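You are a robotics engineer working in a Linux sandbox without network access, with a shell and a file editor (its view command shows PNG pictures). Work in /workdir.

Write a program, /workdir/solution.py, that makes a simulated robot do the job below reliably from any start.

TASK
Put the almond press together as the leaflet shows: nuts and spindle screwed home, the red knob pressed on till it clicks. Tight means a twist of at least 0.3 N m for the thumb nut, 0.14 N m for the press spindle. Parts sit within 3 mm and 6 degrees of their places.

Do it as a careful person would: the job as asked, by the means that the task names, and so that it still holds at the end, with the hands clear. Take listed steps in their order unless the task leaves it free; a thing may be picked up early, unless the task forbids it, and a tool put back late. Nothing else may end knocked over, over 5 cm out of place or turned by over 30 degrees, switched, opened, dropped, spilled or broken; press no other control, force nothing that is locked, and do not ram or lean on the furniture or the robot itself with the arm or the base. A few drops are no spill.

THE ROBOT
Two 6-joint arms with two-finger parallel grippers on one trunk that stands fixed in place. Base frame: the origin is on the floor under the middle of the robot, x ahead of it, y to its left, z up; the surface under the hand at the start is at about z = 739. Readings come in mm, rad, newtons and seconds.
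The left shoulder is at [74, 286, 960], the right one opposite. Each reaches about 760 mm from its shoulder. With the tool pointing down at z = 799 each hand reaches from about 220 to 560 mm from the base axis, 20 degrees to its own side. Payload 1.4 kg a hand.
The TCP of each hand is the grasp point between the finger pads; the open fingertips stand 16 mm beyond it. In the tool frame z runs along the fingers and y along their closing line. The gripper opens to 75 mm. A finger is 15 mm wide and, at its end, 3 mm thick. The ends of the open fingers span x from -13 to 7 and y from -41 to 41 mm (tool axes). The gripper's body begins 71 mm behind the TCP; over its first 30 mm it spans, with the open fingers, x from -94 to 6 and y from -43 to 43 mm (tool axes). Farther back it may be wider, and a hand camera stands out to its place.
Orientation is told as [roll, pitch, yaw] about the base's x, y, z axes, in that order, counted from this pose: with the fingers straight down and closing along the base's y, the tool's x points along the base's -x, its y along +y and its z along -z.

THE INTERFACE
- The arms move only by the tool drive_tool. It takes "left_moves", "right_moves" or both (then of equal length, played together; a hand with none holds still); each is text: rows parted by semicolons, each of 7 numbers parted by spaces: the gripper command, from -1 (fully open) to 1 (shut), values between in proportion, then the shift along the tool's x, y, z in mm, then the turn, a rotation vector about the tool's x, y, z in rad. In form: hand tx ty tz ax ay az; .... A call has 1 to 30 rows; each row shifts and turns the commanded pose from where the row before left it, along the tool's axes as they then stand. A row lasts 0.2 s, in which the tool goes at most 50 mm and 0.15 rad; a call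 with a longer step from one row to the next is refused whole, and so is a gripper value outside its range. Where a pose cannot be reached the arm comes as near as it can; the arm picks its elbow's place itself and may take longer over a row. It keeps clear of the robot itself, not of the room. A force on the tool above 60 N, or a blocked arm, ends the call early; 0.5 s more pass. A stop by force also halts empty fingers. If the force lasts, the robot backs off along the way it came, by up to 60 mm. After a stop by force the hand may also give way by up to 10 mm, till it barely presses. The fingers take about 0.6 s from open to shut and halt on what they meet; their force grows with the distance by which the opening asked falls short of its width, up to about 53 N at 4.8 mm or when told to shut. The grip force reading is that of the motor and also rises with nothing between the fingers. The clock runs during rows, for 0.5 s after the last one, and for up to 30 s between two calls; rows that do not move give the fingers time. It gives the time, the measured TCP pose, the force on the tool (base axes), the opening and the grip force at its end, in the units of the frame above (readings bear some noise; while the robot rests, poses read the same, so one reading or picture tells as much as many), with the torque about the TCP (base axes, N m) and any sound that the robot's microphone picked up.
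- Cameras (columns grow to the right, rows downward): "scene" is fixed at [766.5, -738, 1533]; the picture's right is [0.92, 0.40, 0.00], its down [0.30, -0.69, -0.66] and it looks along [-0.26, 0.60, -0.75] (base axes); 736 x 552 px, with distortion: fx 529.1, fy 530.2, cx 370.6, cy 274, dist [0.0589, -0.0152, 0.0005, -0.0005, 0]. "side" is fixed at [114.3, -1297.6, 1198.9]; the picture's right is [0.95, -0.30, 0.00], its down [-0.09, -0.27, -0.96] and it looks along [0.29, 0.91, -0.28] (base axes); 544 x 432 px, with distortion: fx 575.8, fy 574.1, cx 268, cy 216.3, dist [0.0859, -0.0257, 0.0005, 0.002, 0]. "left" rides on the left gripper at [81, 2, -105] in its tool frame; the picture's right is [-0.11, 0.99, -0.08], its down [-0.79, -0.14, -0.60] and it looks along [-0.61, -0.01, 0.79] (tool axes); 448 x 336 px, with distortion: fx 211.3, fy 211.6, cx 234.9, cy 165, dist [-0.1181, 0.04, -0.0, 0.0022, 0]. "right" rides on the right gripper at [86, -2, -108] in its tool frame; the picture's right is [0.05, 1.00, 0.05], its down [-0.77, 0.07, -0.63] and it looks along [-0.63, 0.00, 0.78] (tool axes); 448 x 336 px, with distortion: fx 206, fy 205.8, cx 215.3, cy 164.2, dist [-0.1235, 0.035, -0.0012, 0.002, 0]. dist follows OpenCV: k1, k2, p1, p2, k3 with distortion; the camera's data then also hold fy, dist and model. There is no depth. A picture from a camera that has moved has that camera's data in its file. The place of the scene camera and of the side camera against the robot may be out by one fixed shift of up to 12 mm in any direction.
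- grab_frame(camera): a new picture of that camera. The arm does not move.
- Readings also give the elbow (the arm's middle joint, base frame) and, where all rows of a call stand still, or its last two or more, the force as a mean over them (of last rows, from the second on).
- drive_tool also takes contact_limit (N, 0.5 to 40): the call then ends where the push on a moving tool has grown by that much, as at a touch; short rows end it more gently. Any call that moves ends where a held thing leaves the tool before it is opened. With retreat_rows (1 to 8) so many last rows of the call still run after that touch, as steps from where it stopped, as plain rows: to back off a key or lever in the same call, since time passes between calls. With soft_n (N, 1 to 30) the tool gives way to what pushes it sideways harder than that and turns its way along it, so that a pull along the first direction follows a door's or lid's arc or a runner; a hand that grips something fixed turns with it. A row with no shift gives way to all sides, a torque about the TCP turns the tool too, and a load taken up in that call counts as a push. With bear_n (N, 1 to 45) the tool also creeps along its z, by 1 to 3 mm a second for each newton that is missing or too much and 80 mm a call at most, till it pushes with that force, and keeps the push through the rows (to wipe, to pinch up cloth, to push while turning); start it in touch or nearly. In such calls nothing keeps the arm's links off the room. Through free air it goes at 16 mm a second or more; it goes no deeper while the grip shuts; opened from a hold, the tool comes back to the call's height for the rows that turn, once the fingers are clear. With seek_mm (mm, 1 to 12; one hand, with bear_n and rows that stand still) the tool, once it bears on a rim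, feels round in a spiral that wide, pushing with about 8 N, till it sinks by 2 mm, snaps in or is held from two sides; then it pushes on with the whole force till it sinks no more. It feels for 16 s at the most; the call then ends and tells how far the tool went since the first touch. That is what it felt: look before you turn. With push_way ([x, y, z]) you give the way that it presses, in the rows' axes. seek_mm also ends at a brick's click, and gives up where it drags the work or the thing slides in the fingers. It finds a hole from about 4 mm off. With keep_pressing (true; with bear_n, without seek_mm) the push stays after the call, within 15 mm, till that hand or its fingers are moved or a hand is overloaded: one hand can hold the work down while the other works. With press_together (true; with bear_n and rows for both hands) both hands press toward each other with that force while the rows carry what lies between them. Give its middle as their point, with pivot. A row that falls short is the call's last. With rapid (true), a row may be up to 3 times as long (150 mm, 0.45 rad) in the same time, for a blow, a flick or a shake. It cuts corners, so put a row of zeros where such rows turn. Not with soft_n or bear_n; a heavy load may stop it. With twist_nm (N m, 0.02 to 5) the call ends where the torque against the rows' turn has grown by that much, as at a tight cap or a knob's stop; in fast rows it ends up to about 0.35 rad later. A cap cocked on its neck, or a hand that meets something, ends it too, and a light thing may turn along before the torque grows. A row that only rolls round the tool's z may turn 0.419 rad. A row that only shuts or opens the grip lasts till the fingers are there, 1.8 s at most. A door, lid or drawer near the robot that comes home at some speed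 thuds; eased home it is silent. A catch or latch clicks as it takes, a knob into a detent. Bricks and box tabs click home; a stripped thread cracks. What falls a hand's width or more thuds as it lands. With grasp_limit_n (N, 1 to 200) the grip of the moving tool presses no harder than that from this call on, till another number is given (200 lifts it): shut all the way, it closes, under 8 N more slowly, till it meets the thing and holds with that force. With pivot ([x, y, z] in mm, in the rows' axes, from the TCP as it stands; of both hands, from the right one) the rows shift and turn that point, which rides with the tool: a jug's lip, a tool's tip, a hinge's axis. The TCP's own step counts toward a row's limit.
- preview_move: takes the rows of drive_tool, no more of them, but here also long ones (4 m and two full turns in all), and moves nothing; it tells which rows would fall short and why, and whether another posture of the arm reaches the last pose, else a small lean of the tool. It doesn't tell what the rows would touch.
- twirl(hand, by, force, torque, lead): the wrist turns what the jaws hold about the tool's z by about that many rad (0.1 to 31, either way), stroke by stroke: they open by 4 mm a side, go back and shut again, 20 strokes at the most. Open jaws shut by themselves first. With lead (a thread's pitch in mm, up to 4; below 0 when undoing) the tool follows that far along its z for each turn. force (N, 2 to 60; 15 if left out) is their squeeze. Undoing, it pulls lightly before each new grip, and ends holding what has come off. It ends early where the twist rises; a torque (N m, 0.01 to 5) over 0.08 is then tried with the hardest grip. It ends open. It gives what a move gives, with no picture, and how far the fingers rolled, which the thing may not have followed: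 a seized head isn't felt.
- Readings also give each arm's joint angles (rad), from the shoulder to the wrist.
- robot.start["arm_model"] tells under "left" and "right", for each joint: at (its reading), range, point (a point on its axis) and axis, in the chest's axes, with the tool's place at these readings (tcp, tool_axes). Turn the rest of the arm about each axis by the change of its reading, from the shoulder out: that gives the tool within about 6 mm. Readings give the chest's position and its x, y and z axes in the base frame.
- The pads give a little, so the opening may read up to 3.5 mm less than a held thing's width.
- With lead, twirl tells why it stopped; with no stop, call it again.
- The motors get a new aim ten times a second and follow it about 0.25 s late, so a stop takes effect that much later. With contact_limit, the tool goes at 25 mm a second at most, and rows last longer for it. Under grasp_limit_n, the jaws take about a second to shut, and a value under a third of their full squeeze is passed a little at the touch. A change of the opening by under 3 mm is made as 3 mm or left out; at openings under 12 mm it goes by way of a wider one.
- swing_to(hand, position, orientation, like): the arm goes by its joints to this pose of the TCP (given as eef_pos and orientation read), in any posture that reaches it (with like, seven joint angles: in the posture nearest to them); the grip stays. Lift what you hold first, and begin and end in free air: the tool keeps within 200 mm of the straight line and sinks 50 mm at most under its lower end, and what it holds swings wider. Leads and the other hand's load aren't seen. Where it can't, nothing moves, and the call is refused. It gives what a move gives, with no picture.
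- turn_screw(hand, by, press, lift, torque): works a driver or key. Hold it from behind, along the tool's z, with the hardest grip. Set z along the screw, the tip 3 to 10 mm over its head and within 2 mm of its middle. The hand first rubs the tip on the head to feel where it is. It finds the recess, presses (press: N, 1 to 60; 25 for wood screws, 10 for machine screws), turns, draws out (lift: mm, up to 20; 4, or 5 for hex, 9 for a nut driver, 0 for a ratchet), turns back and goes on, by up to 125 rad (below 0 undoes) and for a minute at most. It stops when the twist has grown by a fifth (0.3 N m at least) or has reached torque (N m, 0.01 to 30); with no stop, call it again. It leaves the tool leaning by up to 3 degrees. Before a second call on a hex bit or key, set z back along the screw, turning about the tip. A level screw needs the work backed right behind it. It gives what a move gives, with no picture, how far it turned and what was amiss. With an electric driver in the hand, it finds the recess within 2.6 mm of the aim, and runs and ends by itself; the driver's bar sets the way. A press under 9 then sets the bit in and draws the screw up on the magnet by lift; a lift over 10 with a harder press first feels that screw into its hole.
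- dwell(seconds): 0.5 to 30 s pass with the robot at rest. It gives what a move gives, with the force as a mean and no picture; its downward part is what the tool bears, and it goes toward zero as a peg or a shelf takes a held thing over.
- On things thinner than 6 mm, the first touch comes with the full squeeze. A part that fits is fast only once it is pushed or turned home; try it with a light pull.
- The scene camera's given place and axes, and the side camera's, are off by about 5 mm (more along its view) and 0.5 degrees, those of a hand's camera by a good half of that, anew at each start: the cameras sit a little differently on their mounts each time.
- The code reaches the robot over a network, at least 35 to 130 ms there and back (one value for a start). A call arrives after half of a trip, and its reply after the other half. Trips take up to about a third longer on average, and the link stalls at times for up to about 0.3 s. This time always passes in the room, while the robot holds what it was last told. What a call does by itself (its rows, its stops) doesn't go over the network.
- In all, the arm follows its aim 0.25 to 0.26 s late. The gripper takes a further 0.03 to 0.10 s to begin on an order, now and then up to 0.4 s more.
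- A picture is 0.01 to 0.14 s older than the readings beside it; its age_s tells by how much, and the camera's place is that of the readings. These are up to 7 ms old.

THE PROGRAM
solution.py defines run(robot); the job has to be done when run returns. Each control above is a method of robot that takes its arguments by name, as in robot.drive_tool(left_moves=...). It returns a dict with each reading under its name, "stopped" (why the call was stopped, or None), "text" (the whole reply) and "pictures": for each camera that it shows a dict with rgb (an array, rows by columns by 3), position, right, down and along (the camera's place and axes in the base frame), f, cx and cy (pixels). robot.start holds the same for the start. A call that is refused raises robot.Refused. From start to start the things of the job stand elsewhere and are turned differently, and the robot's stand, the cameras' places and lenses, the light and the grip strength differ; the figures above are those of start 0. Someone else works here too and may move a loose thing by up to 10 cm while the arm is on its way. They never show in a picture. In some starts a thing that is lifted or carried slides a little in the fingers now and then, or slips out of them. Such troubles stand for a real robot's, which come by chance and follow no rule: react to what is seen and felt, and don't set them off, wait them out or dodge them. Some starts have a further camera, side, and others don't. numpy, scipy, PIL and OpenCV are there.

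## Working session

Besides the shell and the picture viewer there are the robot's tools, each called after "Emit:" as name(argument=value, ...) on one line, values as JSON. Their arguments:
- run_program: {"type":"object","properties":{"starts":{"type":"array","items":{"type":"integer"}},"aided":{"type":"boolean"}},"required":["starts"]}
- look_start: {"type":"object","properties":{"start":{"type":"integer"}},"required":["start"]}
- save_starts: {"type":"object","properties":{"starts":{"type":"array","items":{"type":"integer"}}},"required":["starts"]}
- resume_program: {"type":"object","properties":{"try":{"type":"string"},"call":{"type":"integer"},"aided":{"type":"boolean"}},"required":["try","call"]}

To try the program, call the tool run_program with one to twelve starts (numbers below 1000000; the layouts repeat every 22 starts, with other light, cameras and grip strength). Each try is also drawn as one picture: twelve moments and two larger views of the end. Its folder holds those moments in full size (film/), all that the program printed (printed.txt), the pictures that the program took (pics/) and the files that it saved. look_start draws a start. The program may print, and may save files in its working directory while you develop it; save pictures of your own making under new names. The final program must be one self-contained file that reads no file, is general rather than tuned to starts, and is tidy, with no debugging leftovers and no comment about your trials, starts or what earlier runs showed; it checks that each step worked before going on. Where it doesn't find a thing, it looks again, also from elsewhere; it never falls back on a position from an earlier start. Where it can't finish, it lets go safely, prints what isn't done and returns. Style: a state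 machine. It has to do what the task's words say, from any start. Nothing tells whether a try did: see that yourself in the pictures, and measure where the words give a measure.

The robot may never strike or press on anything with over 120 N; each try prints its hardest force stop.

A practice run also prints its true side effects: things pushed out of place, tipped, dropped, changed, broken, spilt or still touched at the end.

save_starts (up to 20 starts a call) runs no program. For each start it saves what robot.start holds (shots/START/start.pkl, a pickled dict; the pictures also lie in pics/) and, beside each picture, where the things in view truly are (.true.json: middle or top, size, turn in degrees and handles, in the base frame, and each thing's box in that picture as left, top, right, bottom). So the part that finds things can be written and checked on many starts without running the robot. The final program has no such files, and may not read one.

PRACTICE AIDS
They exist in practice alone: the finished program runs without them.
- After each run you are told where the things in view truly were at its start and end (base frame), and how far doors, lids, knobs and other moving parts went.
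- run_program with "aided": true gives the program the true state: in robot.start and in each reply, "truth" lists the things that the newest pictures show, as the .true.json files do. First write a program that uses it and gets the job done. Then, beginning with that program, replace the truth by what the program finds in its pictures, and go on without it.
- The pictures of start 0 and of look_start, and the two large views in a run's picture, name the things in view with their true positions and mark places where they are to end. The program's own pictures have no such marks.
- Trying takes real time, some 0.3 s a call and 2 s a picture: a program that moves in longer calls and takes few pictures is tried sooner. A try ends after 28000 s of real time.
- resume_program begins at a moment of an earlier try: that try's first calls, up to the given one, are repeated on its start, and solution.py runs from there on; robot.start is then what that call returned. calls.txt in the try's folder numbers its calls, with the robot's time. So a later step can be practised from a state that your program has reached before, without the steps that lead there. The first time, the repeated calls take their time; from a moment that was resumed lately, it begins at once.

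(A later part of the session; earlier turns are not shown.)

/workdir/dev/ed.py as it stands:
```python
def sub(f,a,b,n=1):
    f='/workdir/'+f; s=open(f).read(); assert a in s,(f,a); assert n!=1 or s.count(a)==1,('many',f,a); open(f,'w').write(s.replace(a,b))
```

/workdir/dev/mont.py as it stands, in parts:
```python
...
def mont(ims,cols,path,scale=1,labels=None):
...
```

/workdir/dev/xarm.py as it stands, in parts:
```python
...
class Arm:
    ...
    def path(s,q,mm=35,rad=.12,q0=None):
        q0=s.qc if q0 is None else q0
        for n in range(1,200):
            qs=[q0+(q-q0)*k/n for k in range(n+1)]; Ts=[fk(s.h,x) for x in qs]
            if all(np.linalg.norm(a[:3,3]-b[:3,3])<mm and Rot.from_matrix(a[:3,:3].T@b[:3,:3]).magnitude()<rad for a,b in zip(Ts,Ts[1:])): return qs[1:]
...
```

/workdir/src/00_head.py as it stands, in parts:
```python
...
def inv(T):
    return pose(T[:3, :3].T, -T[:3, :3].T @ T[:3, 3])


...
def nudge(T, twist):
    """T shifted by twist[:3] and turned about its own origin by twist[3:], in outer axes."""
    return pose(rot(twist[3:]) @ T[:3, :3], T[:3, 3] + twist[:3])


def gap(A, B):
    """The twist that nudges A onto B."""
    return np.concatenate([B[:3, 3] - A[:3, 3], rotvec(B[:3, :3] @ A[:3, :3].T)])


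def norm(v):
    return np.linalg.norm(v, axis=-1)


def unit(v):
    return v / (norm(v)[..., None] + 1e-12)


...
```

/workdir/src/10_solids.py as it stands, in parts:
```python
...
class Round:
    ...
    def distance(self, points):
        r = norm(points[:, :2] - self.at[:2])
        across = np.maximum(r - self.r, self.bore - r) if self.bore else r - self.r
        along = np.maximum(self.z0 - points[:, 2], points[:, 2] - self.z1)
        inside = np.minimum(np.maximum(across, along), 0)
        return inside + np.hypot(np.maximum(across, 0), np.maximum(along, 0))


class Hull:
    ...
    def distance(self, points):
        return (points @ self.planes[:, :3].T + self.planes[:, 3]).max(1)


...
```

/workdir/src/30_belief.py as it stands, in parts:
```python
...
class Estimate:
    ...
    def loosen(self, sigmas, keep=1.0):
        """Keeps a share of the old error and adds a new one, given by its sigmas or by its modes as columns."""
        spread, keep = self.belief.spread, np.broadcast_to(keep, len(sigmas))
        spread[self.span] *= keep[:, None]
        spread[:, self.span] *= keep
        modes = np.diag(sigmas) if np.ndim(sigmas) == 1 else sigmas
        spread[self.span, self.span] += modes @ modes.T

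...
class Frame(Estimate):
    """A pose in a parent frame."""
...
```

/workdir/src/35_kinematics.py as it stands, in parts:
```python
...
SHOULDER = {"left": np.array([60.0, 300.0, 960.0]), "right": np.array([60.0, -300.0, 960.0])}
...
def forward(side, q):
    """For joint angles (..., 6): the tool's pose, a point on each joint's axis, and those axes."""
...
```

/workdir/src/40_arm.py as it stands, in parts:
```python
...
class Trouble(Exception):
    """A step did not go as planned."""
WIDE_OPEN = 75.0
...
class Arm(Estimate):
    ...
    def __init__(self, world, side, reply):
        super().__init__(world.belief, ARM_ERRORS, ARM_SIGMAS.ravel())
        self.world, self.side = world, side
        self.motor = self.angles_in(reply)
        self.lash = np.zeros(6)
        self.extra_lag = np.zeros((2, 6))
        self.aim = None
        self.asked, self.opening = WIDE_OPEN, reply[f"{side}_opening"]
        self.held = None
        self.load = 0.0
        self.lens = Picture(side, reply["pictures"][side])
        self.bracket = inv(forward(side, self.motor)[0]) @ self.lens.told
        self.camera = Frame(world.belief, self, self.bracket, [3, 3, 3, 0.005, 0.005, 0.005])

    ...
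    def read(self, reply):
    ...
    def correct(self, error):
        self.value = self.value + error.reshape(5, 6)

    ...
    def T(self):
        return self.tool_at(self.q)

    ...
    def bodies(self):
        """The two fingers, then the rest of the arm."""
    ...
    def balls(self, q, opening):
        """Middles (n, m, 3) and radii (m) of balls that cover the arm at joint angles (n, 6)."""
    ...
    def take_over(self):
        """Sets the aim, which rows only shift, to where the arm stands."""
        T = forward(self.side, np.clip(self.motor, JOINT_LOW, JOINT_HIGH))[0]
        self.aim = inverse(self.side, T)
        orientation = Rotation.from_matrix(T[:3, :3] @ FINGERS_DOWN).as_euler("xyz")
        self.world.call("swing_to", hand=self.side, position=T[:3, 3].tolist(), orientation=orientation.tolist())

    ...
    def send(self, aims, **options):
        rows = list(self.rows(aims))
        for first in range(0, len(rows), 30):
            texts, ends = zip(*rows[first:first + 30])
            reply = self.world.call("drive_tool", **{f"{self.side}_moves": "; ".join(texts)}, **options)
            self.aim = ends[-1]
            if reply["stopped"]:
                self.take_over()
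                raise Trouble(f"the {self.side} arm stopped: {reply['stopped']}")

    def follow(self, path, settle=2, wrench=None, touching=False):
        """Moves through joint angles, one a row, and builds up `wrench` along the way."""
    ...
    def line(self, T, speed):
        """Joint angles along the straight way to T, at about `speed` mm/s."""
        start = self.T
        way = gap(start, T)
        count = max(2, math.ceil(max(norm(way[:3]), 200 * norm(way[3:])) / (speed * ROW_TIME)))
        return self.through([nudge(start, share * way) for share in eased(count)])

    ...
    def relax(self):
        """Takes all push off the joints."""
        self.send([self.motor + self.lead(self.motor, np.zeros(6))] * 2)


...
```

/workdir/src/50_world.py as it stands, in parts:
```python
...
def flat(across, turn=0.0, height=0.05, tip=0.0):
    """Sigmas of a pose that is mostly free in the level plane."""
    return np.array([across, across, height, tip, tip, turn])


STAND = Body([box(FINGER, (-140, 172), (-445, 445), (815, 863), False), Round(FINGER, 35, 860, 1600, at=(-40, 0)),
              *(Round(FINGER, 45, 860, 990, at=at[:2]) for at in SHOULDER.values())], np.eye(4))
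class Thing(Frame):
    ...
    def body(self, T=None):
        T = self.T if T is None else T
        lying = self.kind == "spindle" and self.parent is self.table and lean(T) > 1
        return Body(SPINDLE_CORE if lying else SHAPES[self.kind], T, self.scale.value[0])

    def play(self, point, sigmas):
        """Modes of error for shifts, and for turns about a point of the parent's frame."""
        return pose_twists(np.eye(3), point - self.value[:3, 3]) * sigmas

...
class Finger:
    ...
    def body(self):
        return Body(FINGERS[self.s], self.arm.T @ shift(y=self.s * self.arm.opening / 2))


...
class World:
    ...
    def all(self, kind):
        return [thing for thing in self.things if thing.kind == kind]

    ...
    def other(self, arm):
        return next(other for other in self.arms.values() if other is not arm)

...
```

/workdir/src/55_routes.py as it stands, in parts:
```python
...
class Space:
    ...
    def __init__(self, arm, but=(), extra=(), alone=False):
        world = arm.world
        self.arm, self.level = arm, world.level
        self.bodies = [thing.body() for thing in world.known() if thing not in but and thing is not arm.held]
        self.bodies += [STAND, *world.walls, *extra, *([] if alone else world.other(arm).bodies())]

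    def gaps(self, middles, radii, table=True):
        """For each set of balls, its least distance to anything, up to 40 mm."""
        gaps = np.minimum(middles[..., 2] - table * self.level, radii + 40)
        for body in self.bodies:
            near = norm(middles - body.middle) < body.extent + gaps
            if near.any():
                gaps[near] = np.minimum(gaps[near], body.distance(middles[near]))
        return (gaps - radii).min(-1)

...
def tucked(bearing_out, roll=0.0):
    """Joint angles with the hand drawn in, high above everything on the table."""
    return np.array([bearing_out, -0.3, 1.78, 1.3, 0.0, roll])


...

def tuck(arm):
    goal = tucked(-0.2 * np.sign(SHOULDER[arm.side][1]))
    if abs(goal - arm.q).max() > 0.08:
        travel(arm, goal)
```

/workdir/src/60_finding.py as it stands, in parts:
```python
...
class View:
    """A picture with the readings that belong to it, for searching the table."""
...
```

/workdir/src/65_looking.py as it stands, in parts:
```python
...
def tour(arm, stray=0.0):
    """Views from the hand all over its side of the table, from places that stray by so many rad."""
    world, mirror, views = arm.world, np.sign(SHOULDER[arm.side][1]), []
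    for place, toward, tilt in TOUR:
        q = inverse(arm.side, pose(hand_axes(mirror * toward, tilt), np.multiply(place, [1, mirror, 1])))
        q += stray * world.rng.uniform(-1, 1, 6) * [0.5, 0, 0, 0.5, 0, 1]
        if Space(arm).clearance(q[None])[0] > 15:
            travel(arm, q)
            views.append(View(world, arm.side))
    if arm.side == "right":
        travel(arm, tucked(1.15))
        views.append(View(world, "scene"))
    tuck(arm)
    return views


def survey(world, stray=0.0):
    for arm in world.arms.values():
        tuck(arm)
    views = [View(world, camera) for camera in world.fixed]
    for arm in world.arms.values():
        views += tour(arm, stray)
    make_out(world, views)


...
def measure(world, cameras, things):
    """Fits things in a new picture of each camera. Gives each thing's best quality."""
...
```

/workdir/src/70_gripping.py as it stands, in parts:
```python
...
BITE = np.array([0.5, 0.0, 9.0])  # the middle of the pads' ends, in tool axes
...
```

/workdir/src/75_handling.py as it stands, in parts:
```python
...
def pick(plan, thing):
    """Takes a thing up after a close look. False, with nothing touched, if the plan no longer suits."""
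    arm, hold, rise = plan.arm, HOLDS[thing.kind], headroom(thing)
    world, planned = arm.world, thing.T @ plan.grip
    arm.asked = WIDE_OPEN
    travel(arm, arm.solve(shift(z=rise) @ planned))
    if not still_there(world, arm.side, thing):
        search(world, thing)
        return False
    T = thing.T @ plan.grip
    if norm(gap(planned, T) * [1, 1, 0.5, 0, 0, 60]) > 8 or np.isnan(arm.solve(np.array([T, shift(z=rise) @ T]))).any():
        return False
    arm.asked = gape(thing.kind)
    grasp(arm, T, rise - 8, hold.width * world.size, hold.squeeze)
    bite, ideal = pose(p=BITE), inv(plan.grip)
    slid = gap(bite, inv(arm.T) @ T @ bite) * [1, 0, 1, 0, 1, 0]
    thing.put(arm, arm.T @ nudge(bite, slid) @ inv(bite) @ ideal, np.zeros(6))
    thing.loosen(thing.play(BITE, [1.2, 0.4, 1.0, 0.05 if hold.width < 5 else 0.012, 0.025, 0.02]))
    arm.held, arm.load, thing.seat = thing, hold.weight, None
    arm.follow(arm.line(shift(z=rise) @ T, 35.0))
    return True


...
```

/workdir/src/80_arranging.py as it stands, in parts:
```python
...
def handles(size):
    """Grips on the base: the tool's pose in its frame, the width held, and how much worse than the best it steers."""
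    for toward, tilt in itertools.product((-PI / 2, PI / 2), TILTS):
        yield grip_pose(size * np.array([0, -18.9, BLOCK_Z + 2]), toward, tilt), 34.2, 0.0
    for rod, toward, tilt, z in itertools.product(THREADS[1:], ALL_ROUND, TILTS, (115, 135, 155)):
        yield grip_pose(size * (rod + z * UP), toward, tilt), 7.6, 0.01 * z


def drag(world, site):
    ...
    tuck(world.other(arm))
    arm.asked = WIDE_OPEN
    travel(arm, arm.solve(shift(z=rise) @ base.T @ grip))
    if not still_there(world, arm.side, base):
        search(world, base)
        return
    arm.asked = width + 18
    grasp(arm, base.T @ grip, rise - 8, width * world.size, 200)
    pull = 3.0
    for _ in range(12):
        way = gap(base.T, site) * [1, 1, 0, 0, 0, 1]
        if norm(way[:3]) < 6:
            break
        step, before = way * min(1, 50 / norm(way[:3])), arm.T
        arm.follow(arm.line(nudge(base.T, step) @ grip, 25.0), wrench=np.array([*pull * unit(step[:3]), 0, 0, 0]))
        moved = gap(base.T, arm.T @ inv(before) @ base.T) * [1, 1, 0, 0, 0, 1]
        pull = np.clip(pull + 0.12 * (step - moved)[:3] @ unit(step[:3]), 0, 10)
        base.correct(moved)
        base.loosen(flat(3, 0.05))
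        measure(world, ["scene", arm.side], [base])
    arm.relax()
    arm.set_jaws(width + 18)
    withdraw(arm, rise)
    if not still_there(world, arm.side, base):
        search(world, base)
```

```bash
cd /workdir && cut -c1-210 runs/010_start28/dev.log | grep -v '^ *File\|^ *[~^]' | head -120
```

```text
   0     0 == look_round  (ck 0) cpu 1
  30    59 < survey size 1.026 level 736.6 base at [ 482. -175.  737.] lean 0.0 | relerr [ 3.6 -2.3 -1.6] tilt 0 yaw 127.0/127
  30    59 == make_room  (ck 30) cpu 37
  30    59 < choose_site (array([ 395., -110.]), [])
  30    59 == draw_base  (ck 30) cpu 37
  32    93  < track ('base', 0.72)
  32    93 < still_there (True, 'base at [ 482. -175.  736.] lean 0.0 | relerr [ 4.3 -1.8 -2.3] tilt 0 yaw 127.0/127', 'size 1.027 level 735.8')
  35   101 < grasp right miss [ 0.3 -0.4 -0.4] open 7.3 tilt 10 q [ 0.4  0.5  1.5  0.9 -0.  -0.2] F [-0.4 -0.2  3.4] M [0.0, -0.07, -0.06]
  38   104 < measure base 0.76 base at [ 442. -156.  738.] lean 0.0 | relerr [ 5.  -1.2 -1.5] tilt 1 yaw 119.0/119
  41   108 < measure base 0.81 base at [ 401. -128.  738.] lean 0.0 | relerr [ 5.4 -2.  -0.4] tilt 0 yaw 116.0/116
  44   110 < measure base 0.81 base at [ 391. -117.  739.] lean 0.0 | relerr [ 6.1 -2.8 -0. ] tilt 0 yaw 118.0/118
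  47   113 < measure base 0.80 base at [ 392. -117.  739.] lean 0.0 | relerr [ 6.5 -2.7 -0.2] tilt 0 yaw 118.0/118
  50   115 < measure base 0.80 base at [ 391. -117.  739.] lean 0.0 | relerr [ 6.4 -2.7 -0.2] tilt 0 yaw 118.0/118
  53   117 < measure base 0.80 base at [ 391. -116.  739.] lean 0.0 | relerr [ 5.4 -2.3 -0.2] tilt 0 yaw 118.0/118
  56   120 < measure base 0.75 base at [ 393. -115.  739.] lean 0.0 | relerr [ 6.1 -2.1 -1.3] tilt 0 yaw 117.0/117
  60   126  < track ('base', 0.76)
  60   126 < still_there (True, 'base at [ 392. -114.  739.] lean 0.0 | relerr [ 5.5 -1.4 -0.3] tilt 0 yaw 117.0/117', 'size 1.022 level 738.3')
  60   126 == make_room  (ck 59) cpu 42
  60   126 < choose_site (array([ 392.5, -114.4]), [])
  60   126 == choose  (ck 59) cpu 42
  60   126 == take cup (ck 59) cpu 43
  63   138  < track ('cup', 0.96)
  63   138 < still_there (True, 'cup at [486. 235. 739.] lean 0.0 | relerr [ 0.4 -1.  -0.8] tilt 0 yaw -57.0/-0', 'size 1.023 level 738.9')
  70   153 < grasp left miss [-0.3 -0.2 -1.8] open 52.1 tilt 12 q [-0.1  1.1  1.   1.2  0.1 -0.6] F [-0.8 -1.1 -0.2] M [-0.03, 0.06, 0.02]
  71   155 == fit cup (ck 71) cpu 44
  74   163  < track ('cup', 0.93)
  74   163 < carry cup at [449. -83. 779.] lean 0.8 | relerr [ 0.3 -0.6 -1.9] tilt 1 yaw -19.0/38 q [-0.7  1.1  0.8  1.2  0.2 -1.8]
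  75   168 < look_at (True, 'dist 369')
  78   168  < measure base 0.81 cup 0.97
  78   168 < watch off [1.2 3.1] h 22.4 F [-9.3  8.4 -0.1] M [0.16, -0.01, -0.09] cup at [449. -83. 781.] lean 1.3 | relerr [ 0.1 -1.  -0.4] tilt 1 yaw -19.0/38
  82   171  < measure base 0.85 cup 0.97
  82   171 < watch off [-0.2 -1.6] h 7.7 F [-11.9   7.8   0. ] M [0.09, 0.02, 0.09] cup at [447. -88. 766.] lean 0.1 | relerr [-0.  -1.4 -0. ] tilt 2 yaw -20.0/37
  87   183 < line_up off [ 3.  -2.7] h 10.0 F [-3.4  1.8 -0.4] M [-0.05, 0.08, 0.07]
  88   186 < dip off [-0.2 -0.3] h 1.5 F [-9.4  6.4  2.1] M [0.02, -0.06, 0.0]
  91   193 < lower off [ 0.9 -1.7] h 1.6 F [ 5.1 -3.3  4.3] M [0.23, 0.09, -0.04]
  96   197  < measure base 0.84 cup 0.92
  96   197 < watch off [ 0.6 -1. ] h 1.8 F [-1.   0.  -3.7] M [-0.08, -0.08, 0.08] cup at [448. -88. 761.] lean 1.0 | relerr [-0.2 -1.1  0.1] tilt 0 yaw -20.0/37
  96   197 == choose cup (ck 93) cpu 47
  96   197 == take strainer (ck 93) cpu 48
 100   215  < track ('strainer', 0.85)
 100   215 < still_there (True, 'strainer at [570.  -3. 739.] lean 0.0 | relerr [-0.4 -2.8 -0.8] tilt 0 yaw 59.0/0', 'size 1.023 level 738.8')
 107   229 < grasp right miss [ 0.7  1.1 -0.3] open 55.9 tilt 35 q [0.6 1.2 0.9 0.5 0.3 0.5] F [ 3.4  2.9 -0.7] M [0.09, -0.01, 0.13]
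 108   232 == fit strainer (ck 108) cpu 49
 110   237  < track ('strainer', 0.81)
 110   237 < carry strainer at [450. -87. 813.] lean 0.4 | relerr [-1.3 -1.6 -0.8] tilt 0 yaw 86.0/27 q [0.5 0.5 1.9 0.1 0.  0. ]
 111   243 < look_at (True, 'dist 261')
 114   243  < measure base 0.81 cup 0.82 strainer 0.91
 114   243 < watch off [2.6 2.3] h 29.5 F [ 5.9  4.7 -1.8] M [-0.12, 0.09, -0.1] strainer at [451. -87. 812.] lean 0.2 | relerr [-0.4  0.2 -1.2] tilt 0 yaw 86.0/27
 119   248  < measure base 0.85 cup 0.86 strainer 0.91
 119   248 < watch off [-0.1  0.8] h 19.3 F [0.  0.6 2.6] M [-0.1, 0.08, -0.12] strainer at [448. -88. 802.] lean 0.4 | relerr [-0.2  0.7 -0.5] tilt 1 yaw 86.0/27
 121   253 < line_up off [2.2 1.4] h 20.7 F [ 0.9  0.  -1.2] M [0.04, 0.07, 0.09]
 122   256 < dip off [-3.1 -1.4] h 6.2 F [-2.4 -0.9  2.6] M [-0.02, -0.02, 0.06]
 123   258 < lower off [0.3 0.7] h -0.6 F [0.6 0.8 4. ] M [-0.09, 0.12, 0.05]
 128   262  < measure base 0.81 cup 0.67 strainer 0.89
 128   262 < watch off [-0.2  0.6] h -0.6 F [-0.2  0.4 -4.5] M [0.09, -0.09, 0.0] strainer at [448. -88. 782.] lean 0.6 | relerr [-1.1  0.6 -0.4] tilt 0 yaw 86.0/27
 128   262 == choose strainer (ck 125) cpu 53
 128   262 == take pan (ck 125) cpu 53
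 132   281  < track ('pan', 0.92)
 132   281 < still_there (True, 'pan at [332. 126. 738.] lean 0.0 | relerr [-0.9 -0.7 -1.2] tilt 0 yaw 13.0/13', 'size 1.023 level 737.7')
 136   289 < grasp right miss [-3.  -2.1 -2.8] open 5.4 tilt 12 q [ 0.9  0.9  1.5  0.7 -0.2  1.9] F [-3.8 -4.9  4. ] M [-0.12, -0.22, -0.05]
 137   291 == fit pan (ck 137) cpu 54
 140   307  < track ('pan', 0.96)
 140   307 < carry pan at [ 370. -124.  826.] lean 0.4 | relerr [-1.2  0.1 -0.4] tilt 1 yaw 113.0/115 q [ 0.5  0.9  1.2  1.3  0.1 -0.4]
 141   312 < look_at (True, 'dist 303')
 144   312  < measure base 0.83 cup 0.93 strainer 0.88 pan 0.97
 144   312 < watch off [8.3 7. ] h 15.2 F [-9.  -4.5 -2.2] M [-0.2, -0.03, 0.06] pan at [ 370. -124.  826.] lean 0.7 | relerr [-0.8 -0.5 -0.4] tilt 1 yaw 113.0/113
 148   316  < measure base 0.89 cup 0.92 strainer 0.87 pan 1.00
 148   316 < watch off [2.2 1.9] h 11.1 F [ 9.9  4.7 -3. ] M [-0.11, 0.04, -0.1] pan at [ 364. -129.  822.] lean 0.4 | relerr [-0.4  0.2 -0.2] tilt 1 yaw 116.0/116
 153   327 < line_up off [2.  0.9] h 11.4 F [ 1.8  0.  -2.3] M [-0.19, -0.15, 0.02]
 154   330 < dip off [-1.2 -1. ] h 2.4 F [-5.1 -3.3  1. ] M [0.07, -0.12, -0.01]
 155   332 < lower off [-1.1 -0.2] h 1.6 F [ 8.4  5.  -2.5] M [-0.15, -0.05, 0.01]
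 160   336  < measure base 0.84 cup 1.00 strainer 1.00 pan 0.95
 160   336 < watch off [-0.9  0.3] h 1.3 F [-0.4 -0.2 -3.6] M [0.03, -0.13, -0.02] pan at [ 361. -131.  812.] lean 0.5 | relerr [-0.6 -0.4 -0.1] tilt 0 yaw 117.0/117
 160   336 == choose pan (ck 157) cpu 61
 160   336 == take sieve (ck 157) cpu 61
 164   353  < track ('sieve', 0.84)
 164   353 < still_there (True, 'sieve at [333. 289. 738.] lean 0.0 | relerr [ 3.   1.1 -0.5] tilt 0 yaw -169.0/0', 'size 1.023 level 738.0')
 169   362 < grasp left miss [-0.7  0.3 -0.4] open 8.1 tilt 28 q [ 0.1  0.2  2.6 -0.1  0.3  0.7] F [-1.8 -1.   0. ] M [0.0, 0.07, -0.02]
 170   365 == fit sieve (ck 170) cpu 63
 173   376  < track ('sieve', 0.92)
 173   376 < carry sieve at [ 361. -135.  841.] lean 0.6 | relerr [-0.4  0.2 -0. ] tilt 1 yaw -171.0/-3 q [-1.   0.8  1.3  0.6 -0.1 -0.2]
 174   381 < look_at (True, 'dist 285')
 177   381  < measure base 0.85 cup 0.66 strainer 1.00 pan 0.94 sieve 0.96
 177   381 < watch off [ 0.1 -4.7] h 25.3 F [-5.6  9.7 -1. ] M [0.04, 0.0, 0.09] sieve at [ 361. -135.  840.] lean 0.5 | relerr [ 0.1  0.4 -0.1] tilt 1 yaw -171.0/-3
 181   384  < measure base 0.85 cup 0.59 strainer 0.93 pan 0.94 sieve 0.96
 181   384 < watch off [-1.5  0.8] h 15.3 F [ 3.8 -7.7 -1.1] M [0.14, 0.0, 0.09] sieve at [ 359. -130.  831.] lean 0.1 | relerr [ 0.5 -0.3 -0.2] tilt 0 yaw -171.0/-3
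 186   396 < line_up off [ 0.1 -0.8] h 15.3 F [ 0.2  0.7 -0.9] M [-0.09, -0.1, 0.01]
 187   399 < dip off [-0.5  0.9] h 8.5 F [-0.4  1.1  1.7] M [0.07, 0.08, -0.02]
 194   406  < measure base 0.84 cup 0.57 strainer 0.93 pan 0.92 sieve 1.00
 194   406 < watch off [ 1.  -0.3] h 18.4 F [0.1 0.7 1.5] M [-0.09, 0.03, -0.05] sieve at [ 361. -131.  834.] lean 0.3 | relerr [-1.1 -0.2  0.9] tilt 0 yaw -171.0/-3
 195   409 < line_up off [ 0.6 -1.3] h 19.5 F [-0.5  0.2 -1.1] M [0.11, 0.01, 0.03]
 196   413 < dip off [-1.   2.5] h 5.1 F [-3.3  5.1  1. ] M [0.06, 0.02, 0.0]
 197   415 < lower off [ 1.4 -0.6] h 2.3 F [ 4.8 -6.2  4.3] M [0.15, 0.25, -0.11]
 202   419  < measure base 0.86 cup 0.63 strainer 0.93 pan 0.97 sieve 1.00
 202   419 < watch off [ 1.3 -1.4] h 2.0 F [-1.5 -0.9 -5.1] M [-0.12, -0.04, 0.05] sieve at [ 362. -132.  817.] lean 0.6 | relerr [ 1.3 -0.4  0.6] tilt 0 yaw -170.0/-3
 202   419 == choose sieve (ck 199) cpu 69
 202   419 == take basket (ck 199) cpu 70
 206   435  < track ('basket', 0.78)
 206   435 < still_there (True, 'basket at [487. 107. 738.] lean 0.0 | relerr [ 0.2 -0.5 -0.6] tilt 0 yaw -165.0/0', 'size 1.023 level 738.1')
 209   442 < grasp left miss [-0.9  0.4  0.8] open 3.8 tilt 20 q [-0.5  0.7  1.6  0.5  0.   0. ] F [ 0.5 -0.9  3.6] M [0.02, 0.2, 0.03]
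 210   444 == fit basket (ck 210) cpu 72
 211   453  [drive_tool] left hand out of reach, approached as far as the arm can: row 29 (row 29: the arm would meet the other arm; short by 5.0 mm and 0.017 rad)
 212   454  [drive_tool] left hand out of reach, approached as far as the arm can: row 1 (row 1: the arm would meet the other arm; short by 6.0 mm and 0.035 rad)
 213   454  < track ('basket', 0.66)
 213   454 < carry basket at [ 382. -121.  845.] lean 1.9 | relerr [-1.6  0.1 -1.1] tilt 4 yaw 156.0/-37 q [-1.   0.9  0.9  1.   0.   0.2]
 214   458 < look_at (True, 'dist 351')
 217   458  < measure base 0.85 cup 0.62 strainer 0.93 pan 0.92 sieve 1.00 basket 0.70
 217   458 < watch off [21.9  9.4] h 25.9 F [  8.8 -11.9   2.4] M [0.14, 0.0, 0.11] basket at [ 382. -121.  844.] lean 1.8 | relerr [-0.1  0.2 -1.2] tilt 4 yaw 156.0/-38
 225   470  < measure base 0.86 cup 0.61 strainer 0.91 pan 0.89 sieve 1.00 basket 0.65
 225   470 < watch off [2.1 1.4] h 15.0 F [ 4.4 -4.2  1.2] M [0.03, 0.0, 0.05] basket at [ 363. -129.  834.] lean 0.4 | relerr [-0.1  0.5 -1. ] tilt 3 yaw 152.0/-41
 230   482 < line_up off [9.1 4.5] h 20.3 F [-3.2  3.7 -3. ] M [-0.04, -0.08, 0.14]
 231   486 < dip off [16.4 11.7] h 14.1 F [-3.4  4.1  4. ] M [0.22, 0.05, -0.09]
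 234   492 [drive_tool] left hand out of reach, approached as far as the arm can: row 4 (row 4: the arm would meet the other arm; short by 4.0 mm and 0.017 rad)
 240   500  < measure base 0.85 cup 0.63 strainer 0.89 pan 0.93 sieve 1.00 basket 0.65
 240   500 < watch off [9.7 8.4] h 17.0 F [ 2.2 -5.4 -2.4] M [0.06, 0.0, 0.1] basket at [ 370. -122.  836.] lean 3.6 | relerr [ 0.   0.6 -1.1] tilt 6 yaw 154.0/-39
 245   511 < line_up off [18.5 11. ] h 17.5 F [ 2.8 -4.1 -2.4] M [0.03, -0.11, 0.1]
 246   515 < dip off [27.4 21.5] h 15.2 F [-3.   3.6  1.5] M [0.04, 0.09, -0.13]
 255   531  < measure base 0.86 cup 0.60 strainer 0.93 pan 0.89 sieve 1.00 basket 0.64
 255   531 < watch off [11.6  3.4] h 19.8 F [  5.8 -10.    0.5] M [0.1, -0.03, 0.09] basket at [ 372. -127.  838.] lean 3.0 | relerr [ 1.1 -0.  -0.3] tilt 5 yaw 153.0/-40
 259   539 Traceback (most recent call last):
```

```bash
cd /workdir && cat > dev/m.py <<'E'
"""m.py RUN cols scale n1 n2 ... : montage of overlays"""
import sys,glob,cv2; sys.path.insert(0,'/workdir/dev'); from mont import mont
run=glob.glob('/workdir/runs/%s*'%sys.argv[1])[0]; fs=[f for n in sys.argv[4:] for k in (range(int(n.split('-')[0]),int(n.split('-')[-1])+1)) for f in glob.glob('%s/ov%04d_*'%(run,k))]
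mont([cv2.imread(f)[...,::-1][:672,:896] if 'scene' not in f else cv2.imread(f)[...,::-1][200:872,250:1146] for f in fs],int(sys.argv[2]),'/workdir/v/a.png',float(sys.argv[3]),[f.split('/')[-1] for f in fs])
E
python3 dev/m.py 010_start28 3 .7 223-225 238-240; cut -c1-200 runs/010_start23/dev.log | grep -v '^ *File\|^ *[~^]\|< measure.*cup\|track' | head -64
```

```text
   0     0 == look_round  (ck 0) cpu 1
  30    60 < survey size 1.017 level 740.7 base at [ 512. -265.  741.] lean 0.0 | relerr [-4.8 -3.4 -3.5] tilt 0 yaw 79.0/79
  30    60 == make_room  (ck 30) cpu 34
  30    60 < choose_site (array([ 440., -215.]), [])
  30    60 == draw_base  (ck 30) cpu 35
  32    94 < still_there (True, 'base at [ 512. -265.  741.] lean 0.0 | relerr [-4.8 -3.4 -3.4] tilt 0 yaw 79.0/79', 'size 1.017 level 740.8')
  35   102 < grasp right miss [-0.4 -0.5  0.4] open 7.1 tilt 10 q [-0.1  0.6  1.4  1.  -0.  -0.1] F [-0.9  0.2  3.4] M [-0.06, 0.12, 0.03]
  38   105 < measure base 0.36 base at [ 473. -243.  741.] lean 0.0 | relerr [-16.1   8.5  -3.4] tilt 0 yaw 67.0/78
  41   108 < measure base 0.26 base at [ 441. -220.  741.] lean 0.0 | relerr [-24.7  18.7  -3.4] tilt 0 yaw 58.0/78
  45   115 < still_there (True, 'base at [ 460. -243.  741.] lean 0.0 | relerr [-5.7 -3.7 -3.1] tilt 0 yaw 58.0/58', 'size 1.016 level 740.9')
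  45   115 == make_room  (ck 44) cpu 38
  45   115 < choose_site (array([ 425., -245.]), [])
  45   115 == draw_base  (ck 44) cpu 38
  47   119 < still_there (True, 'base at [ 460. -243.  742.] lean 0.0 | relerr [-5.9 -4.1 -2.8] tilt 0 yaw 58.0/58', 'size 1.016 level 740.8')
  53   132 < grasp right miss [ 1.2 -0.7  1. ] open 7.5 tilt 10 q [0.  0.3 1.8 0.9 0.  0.1] F [-7.  -0.4 -0.6] M [-0.23, 0.05, 0.02]
  56   134 < measure base 0.79 base at [ 440. -251.  744.] lean 0.0 | relerr [-5.6 -2.3 -0.6] tilt 0 yaw 54.0/54
  59   137 < measure base 0.82 base at [ 426. -253.  744.] lean 0.0 | relerr [-5.4 -1.6 -0.7] tilt 0 yaw 51.0/51
  62   139 < measure base 0.84 base at [ 426. -253.  744.] lean 0.0 | relerr [-5.4 -1.9 -0.7] tilt 0 yaw 51.0/52
  65   141 < measure base 0.84 base at [ 426. -252.  744.] lean 0.0 | relerr [-5.4 -1.4 -0.8] tilt 0 yaw 51.0/52
  68   144 < measure base 0.84 base at [ 426. -252.  744.] lean 0.0 | relerr [-5.4 -1.3 -0.8] tilt 0 yaw 51.0/51
  71   146 < measure base 0.82 base at [ 425. -252.  744.] lean 0.0 | relerr [-5.5 -0.9 -0.9] tilt 0 yaw 51.0/51
  74   148 < measure base 0.79 base at [ 425. -251.  744.] lean 0.0 | relerr [-5.5 -1.5 -0.9] tilt 0 yaw 51.0/51
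  77   150 < measure base 0.79 base at [ 425. -251.  744.] lean 0.0 | relerr [-5.6 -1.3 -0.9] tilt 0 yaw 51.0/51
  80   153 < measure base 0.79 base at [ 425. -250.  744.] lean 0.0 | relerr [-5.5 -0.7 -0.9] tilt 0 yaw 51.0/51
  84   159 < still_there (True, 'base at [ 426. -251.  744.] lean 0.0 | relerr [-5.2 -1.5 -1.2] tilt 0 yaw 51.0/50', 'size 1.012 level 743.6')
  84   159 == make_room  (ck 83) cpu 45
  84   159 < choose_site (array([ 425.8, -250.5]), [])
  84   159 == choose  (ck 83) cpu 45
  84   159 == take cup (ck 83) cpu 45
  87   171 < still_there (True, 'cup at [ 270. -218.  744.] lean 0.0 | relerr [ 0.1 -0.4 -0.8] tilt 0 yaw -13.0/-0', 'size 1.010 level 744.2')
  90   178 < grasp right miss [ 0.5 -0.7  1.2] open 51.3 tilt 12 q [ 0.7  0.4  2.4  0.5  0.2 -1. ] F [ 0.3 -0.4  4.6] M [0.04, 0.06, 0.04]
  91   180 == fit cup (ck 91) cpu 46
  94   193 < carry cup at [ 472. -290.  778.] lean 0.9 | relerr [-0.7 -0.1  0.7] tilt 1 yaw -142.0/-130 q [-0.1  1.1  0.9  1.3 -0.1  0.5]
  95   200 < look_at (True, 'dist 412')
  98   200 < watch off [-0.8 -1.8] h 13.6 F [-12.9  -0.2  -0.2] M [0.1, 0.07, 0.03] cup at [ 472. -292.  778.] lean 1.0 | relerr [-0.6 -0.1  0.8] tilt 1 yaw -142.0/-130
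 106   210 < watch off [-1.  -0.3] h 6.3 F [-2.7  0.1  2.9] M [-0.1, 0.1, 0.07] cup at [ 472. -290.  771.] lean 0.3 | relerr [-0.8 -0.9  0.5] tilt 1 yaw -141.0/-130
 108   215 < line_up off [2.  0.3] h 6.5 F [ 3.5 -0.2 -0.3] M [-0.12, -0.05, -0.05]
 109   218 < dip off [-0.1  0.5] h 2.2 F [-2.7  0.6  2.8] M [-0.08, -0.01, -0.02]
 114   221 < watch off [-1.1  0. ] h 6.3 F [14.9 -0.4 -2.1] M [0.09, 0.13, -0.12] cup at [ 472. -290.  771.] lean 0.3 | relerr [-0.9 -0.6  1.5] tilt 1 yaw -141.0/-129
 116   226 < line_up off [1.4 0.1] h 5.1 F [-0.1 -0.2 -0.1] M [-0.08, 0.11, 0.07]
 117   229 < dip off [-0.8  0.2] h 0.7 F [-7.7  0.1  3.5] M [-0.05, -0.08, 0.05]
 118   230 < lower off [-0.5 -0.2] h 0.6 F [-3.   0.   3.5] M [-0.15, 0.09, -0.04]
 123   235 < watch off [ 0.5 -0.1] h 0.9 F [-1.7  0.3 -3.2] M [-0.01, -0.12, 0.04] cup at [ 473. -290.  766.] lean 0.8 | relerr [-0.3 -0.5 -0.8] tilt 0 yaw -141.0/-129
 123   235 == choose cup (ck 120) cpu 51
 123   235 == take strainer (ck 120) cpu 51
 127   250 < still_there (True, 'strainer at [493. 147. 744.] lean 0.0 | relerr [-1.7 -0.5 -0.9] tilt 0 yaw -10.0/-0', 'size 1.010 level 744.3')
 134   266 < grasp right miss [1.5 0.6 2.1] open 55.4 tilt 35 q [ 0.8  1.3  0.7  0.5 -0.  -0.1] F [-2.5 -1.8  1.4] M [0.03, -0.09, 0.02]
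 135   268 == fit strainer (ck 135) cpu 52
 138   280 < carry strainer at [ 470. -290.  817.] lean 0.5 | relerr [ 0.2  0.2 -0.5] tilt 0 yaw -79.0/-69 q [0.1 0.3 2.1 0.2 0.2 0.4]
 140   289 < look_at (True, 'dist 296')
 143   289 < watch off [-3.7 -0.2] h 29.6 F [-7.6 -0.1 -0.3] M [0.0, 0.15, 0.1] strainer at [ 469. -290.  819.] lean 0.4 | relerr [0.4 0.9 0.6] tilt 0 yaw -79.0/-69
 149   296 < watch off [0.6 0.2] h 19.0 F [-6.3 -1.5  0.8] M [-0.06, -0.12, -0.08] strainer at [ 474. -290.  808.] lean 0.1 | relerr [0.6 0.3 1. ] tilt 0 yaw -79.0/-69
 152   303 < line_up off [2.6 0.5] h 20.2 F [-0.6 -0.1 -0.6] M [-0.06, 0.1, -0.1]
 153   306 < dip off [-3.6  0.1] h 5.0 F [-5.1 -0.4  1.3] M [0.04, 0.0, 0.03]
 154   308 < lower off [ 1.7 -0.2] h -0.4 F [ 0.6 -0.1  5.5] M [0.09, 0.12, -0.02]
 159   312 < watch off [0.4 0.2] h -0.1 F [-0.7  0.1 -5.5] M [0.01, -0.16, -0.02] strainer at [ 474. -290.  789.] lean 1.1 | relerr [0.6 0.3 0.9] tilt 0 yaw -79.0/-69
 159   312 == choose strainer (ck 156) cpu 57
 159   312 == take pan (ck 156) cpu 57
 164   334 < still_there (True, 'pan at [462. -42. 746.] lean 0.0 | relerr [-0.1 -1.2 -1. ] tilt 0 yaw -118.0/-119', 'size 1.009 level 746.3')
 168   342 < grasp right miss [ 1.  -0.4 -3.5] open 5.4 tilt 12 q [ 0.7  0.8  1.5  0.8  0.2 -1.5] F [ 2.5  3.  -2.6] M [-0.04, -0.12, 0.03]
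 169   344 == fit pan (ck 169) cpu 58
 173   363 < carry pan at [ 411. -241.  842.] lean 1.8 | relerr [-2.5 -3.   0.5] tilt 2 yaw 62.0/51 q [ 0.1  0.7  1.4  1.1 -0.2  1.1]
 174   370 < look_at (True, 'dist 330')
 177   370 < watch off [ 11.4 -11.1] h 24.3 F [-7.8 -1.3 -1. ] M [0.14, -0.14, 0.01] pan at [ 410. -241.  842.] lean 1.6 | relerr [-2.4 -2.6  0.6] tilt 2 yaw 62.0/52
```

View /workdir/v/a.png

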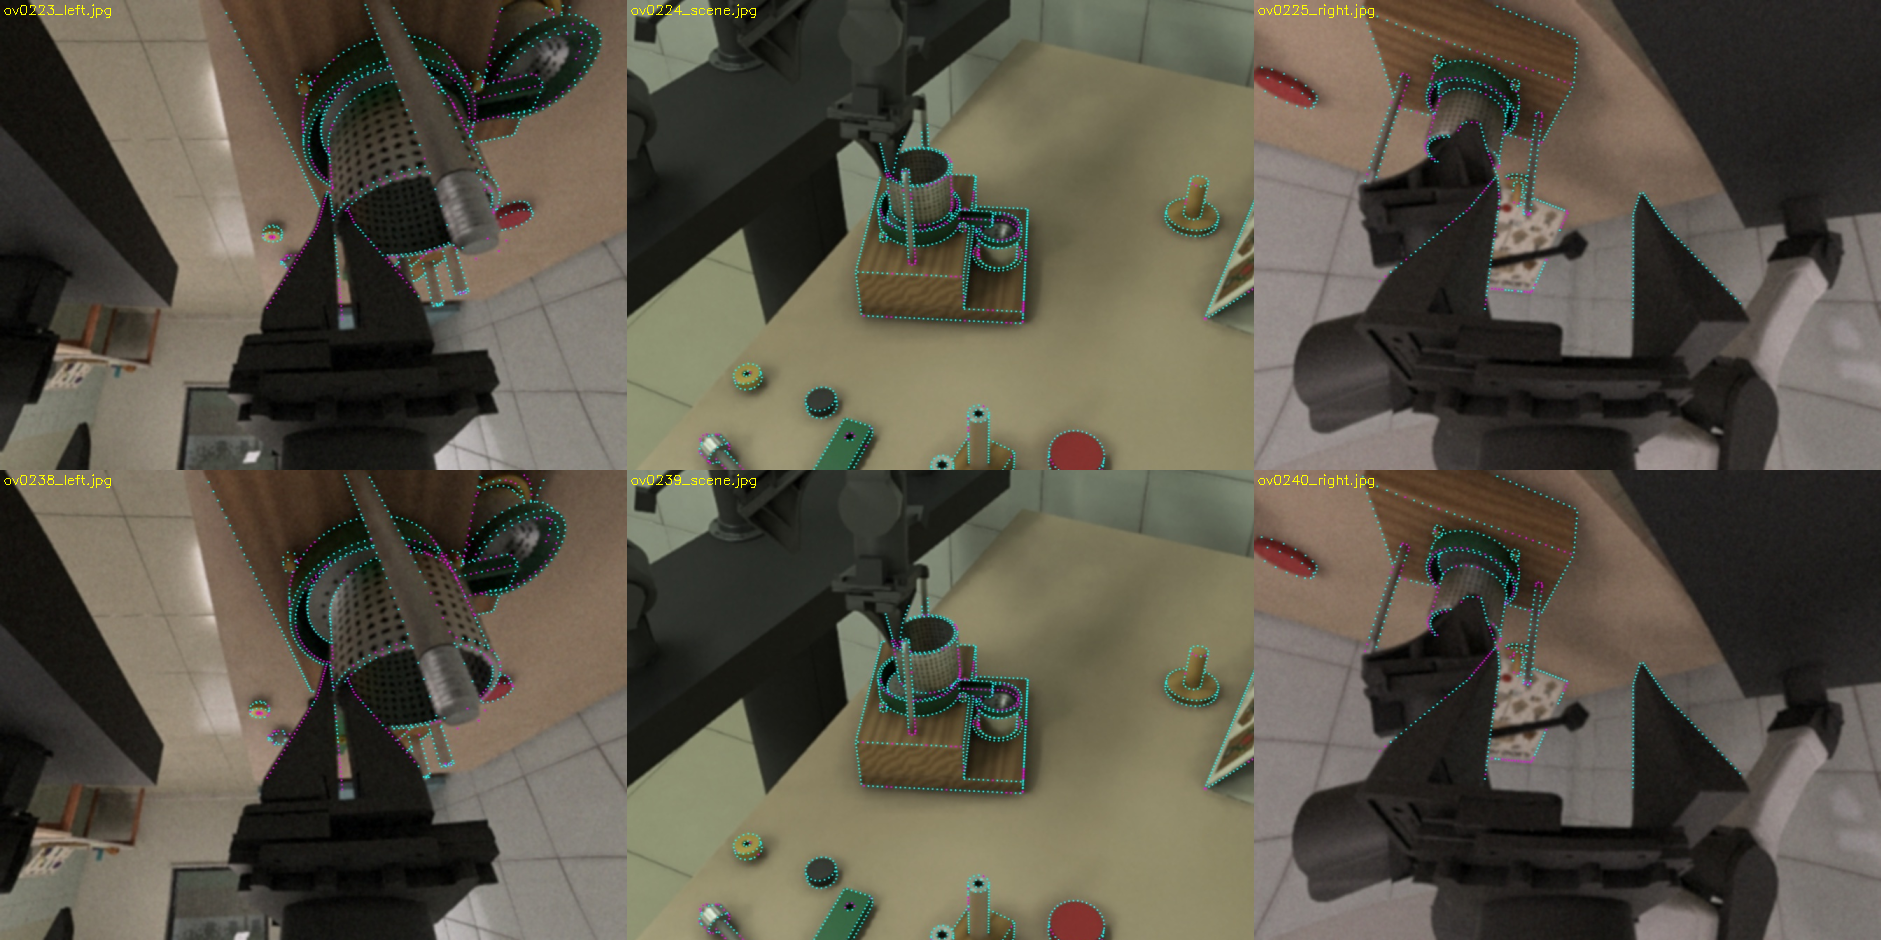

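```bash
cd /workdir && python3 - <<'E'
import sys; sys.path.insert(0,'/workdir/dev')
from ed import sub
sub('src/40_arm.py','''            if reply["stopped"]:
                self.take_over()
                raise Trouble(f"the {self.side} arm stopped: {reply['stopped']}")''','''            if reply["stopped"] or "out of reach" in reply["text"]:
                self.take_over()
                raise Trouble(f"the {self.side} arm stopped: {reply['stopped'] or 'out of reach'}")''')
sub('src/40_arm.py','''        self.bracket = inv(forward(side, self.motor)[0]) @ self.lens.told
        self.camera = Frame(world.belief, self, self.bracket, [3, 3, 3, 0.005, 0.005, 0.005])''','''        bracket = inv(forward(side, self.motor)[0]) @ self.lens.told
        self.camera = Frame(world.belief, self, bracket, [3, 3, 3, 0.005, 0.005, 0.005])''')
sub('src/55_routes.py','''        self.bodies += [STAND, *world.walls, *extra, *([] if alone else world.other(arm).bodies())]
''','''        self.shunned = [] if alone else world.other(arm).bodies()
        self.bodies += [STAND, *world.walls, *extra, *self.shunned]
''')
sub('src/55_routes.py','''            near = norm(middles - body.middle) < body.extent + gaps
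            if near.any():
                gaps[near] = np.minimum(gaps[near], body.distance(middles[near]))''','''            berth = 25 * (body in self.shunned)
            near = norm(middles - body.middle) < body.extent + berth + gaps
            if near.any():
                gaps[near] = np.minimum(gaps[near], body.distance(middles[near]) - berth)''')
sub('src/55_routes.py','''def tuck(arm):
    goal = tucked(-0.2 * np.sign(SHOULDER[arm.side][1]))
    if abs(goal - arm.q).max() > 0.08:''','''def tuck(arm, outward=0.6):
    """Draws the hand in, and turns the arm `outward` as far as the walls let it."""
    goals = np.array([tucked(angle * np.sign(SHOULDER[arm.side][1])) for angle in np.linspace(-0.2, outward, 5)])
    middles, radii = arm.balls(goals, WIDE_OPEN)
    free = [all((wall.distance(balls) > radii + 70).all() for wall in arm.world.walls) for balls in middles]
    goal = goals[max(sum(free) - 1, 0)]
    if abs(goal - arm.q).max() > 0.08:''')
sub('src/65_looking.py','''        views.append(View(world, "scene"))
    tuck(arm)''','''        views.append(View(world, "scene"))
    tuck(arm, 0)''')
sub('src/65_looking.py','''def survey(world, stray=0.0):
    for arm in world.arms.values():
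        tuck(arm)''','''def survey(world, stray=0.0):
    for arm in world.arms.values():
        tuck(arm, 0)''')
sub('src/75_handling.py','''    thing.loosen(thing.play(BITE, [1.2, 0.4, 1.0, 0.05 if hold.width < 5 else 0.012, 0.025, 0.02]))
''','''    thing.loosen(thing.play(BITE, [1.2, 0.4, 1.0, 0.012, 0.025, 0.02] if hold.width > 5 else [1.2, 0.8, 1, 0.05, 0.04, 0.1]))
''')
s=open('/workdir/src/80_arranging.py').read()
a=s.index('    pull = 3.0'); b=s.index('    arm.relax()')
s=s[:a]+'''    pull = 3.0
    for _ in range(10):
        way = gap(base.T, site) * [1, 1, 0, 0, 0, 1]
        if norm(way[:3]) < 10:
            break
        step, before = way * min(1, 50 / norm(way[:3])), arm.T
        arm.follow(arm.line(nudge(base.T, step) @ grip, 25.0), wrench=np.array([*pull * unit(step[:3]), 0, 0, 0]))
        moved = gap(before, arm.T) * [1, 1, 0, 0, 0, 0]
        pull = np.clip(pull + 0.12 * (step - moved)[:3] @ unit(step[:3]), 0, 10)
        base.correct(moved)
        base.loosen(base.play(arm.T[:3, 3], flat(2, 0.15)))
        measure(world, ["scene", arm.side], [base])
'''+s[b:]
s=s.replace('7.6, 0.01 * z','7.6, 2 + 0.01 * z')
open('/workdir/src/80_arranging.py','w').write(s)
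E
python3 dev/build.py dev/x_job.py
```

```text
2146 lines
```

Emit:
resume_program(try="010_start28", call=199, aided=true)

```text
start 28: the program ran to its end; ended at 1017 s after 277 calls; force stops 0; side effects: the hand isn't clear of ap nut0; picture: runs/011_start28/film.png
truly, at the start (base frame, mm): press base middle [478.0, -173.0, 841.0], turned 127.0 degrees; catch cup middle [481.0, 237.0, 758.0], turned -57.0 degrees; cup strainer middle [565.0, 2.0, 752.0], turned 59.0 degrees; drip pan middle [332.0, 109.0, 751.0], turned 13.0 degrees; sieve plate middle [325.0, 290.0, 749.0], turned -169.0 degrees; pulp basket middle [482.0, 110.0, 768.0], turned -165.0 degrees; press ram middle [620.0, 137.0, 772.0], turned -65.0 degrees; thrust cap middle [392.0, -374.0, 746.0], turned -10.0 degrees; press yoke middle [464.0, -473.0, 749.0], turned 101.0 degrees; spacer tube middle [586.0, -366.0, 795.0], turned 20.0 degrees; spacer tube middle [588.0, -430.0, 795.0], turned 163.0 degrees; press spindle middle [364.0, -485.0, 750.0], turned -67.0 degrees; press knob middle [660.0, -296.0, 747.0], turned -90.0 degrees; thumb nut middle [379.0, -530.0, 747.0], turned 102.0 degrees; thumb nut middle [302.0, -390.0, 747.0], turned -47.0 degrees; spindle holder middle [588.0, -430.0, 754.0], turned -89.0 degrees
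truly, at the end (base frame, mm): press base middle [387.0, -113.0, 841.0], turned 117.0 degrees; catch cup middle [443.0, -85.0, 779.0], turned -20.0 degrees; cup strainer middle [444.0, -84.0, 795.0], turned 86.0 degrees; drip pan middle [377.0, -118.0, 824.0], turned 117.0 degrees; sieve plate middle [359.0, -128.0, 827.0], turned -169.0 degrees; pulp basket middle [358.0, -127.0, 851.0], turned 152.0 degrees; press ram middle [358.0, -128.0, 855.0], turned -99.0 degrees; thrust cap middle [358.0, -128.0, 886.0], turned 28.0 degrees; press yoke middle [357.0, -128.0, 926.0], turned -63.0 degrees; spacer tube middle [322.0, -59.0, 864.0], turned 62.0 degrees; spacer tube middle [392.0, -196.0, 864.0], turned 177.0 degrees; press spindle middle [365.0, -485.0, 750.0], turned -66.0 degrees; press knob middle [660.0, -296.0, 747.0], turned -90.0 degrees; thumb nut middle [322.0, -60.0, 946.0], turned -161.0 degrees; thumb nut middle [392.0, -197.0, 946.0], turned 28.0 degrees
```

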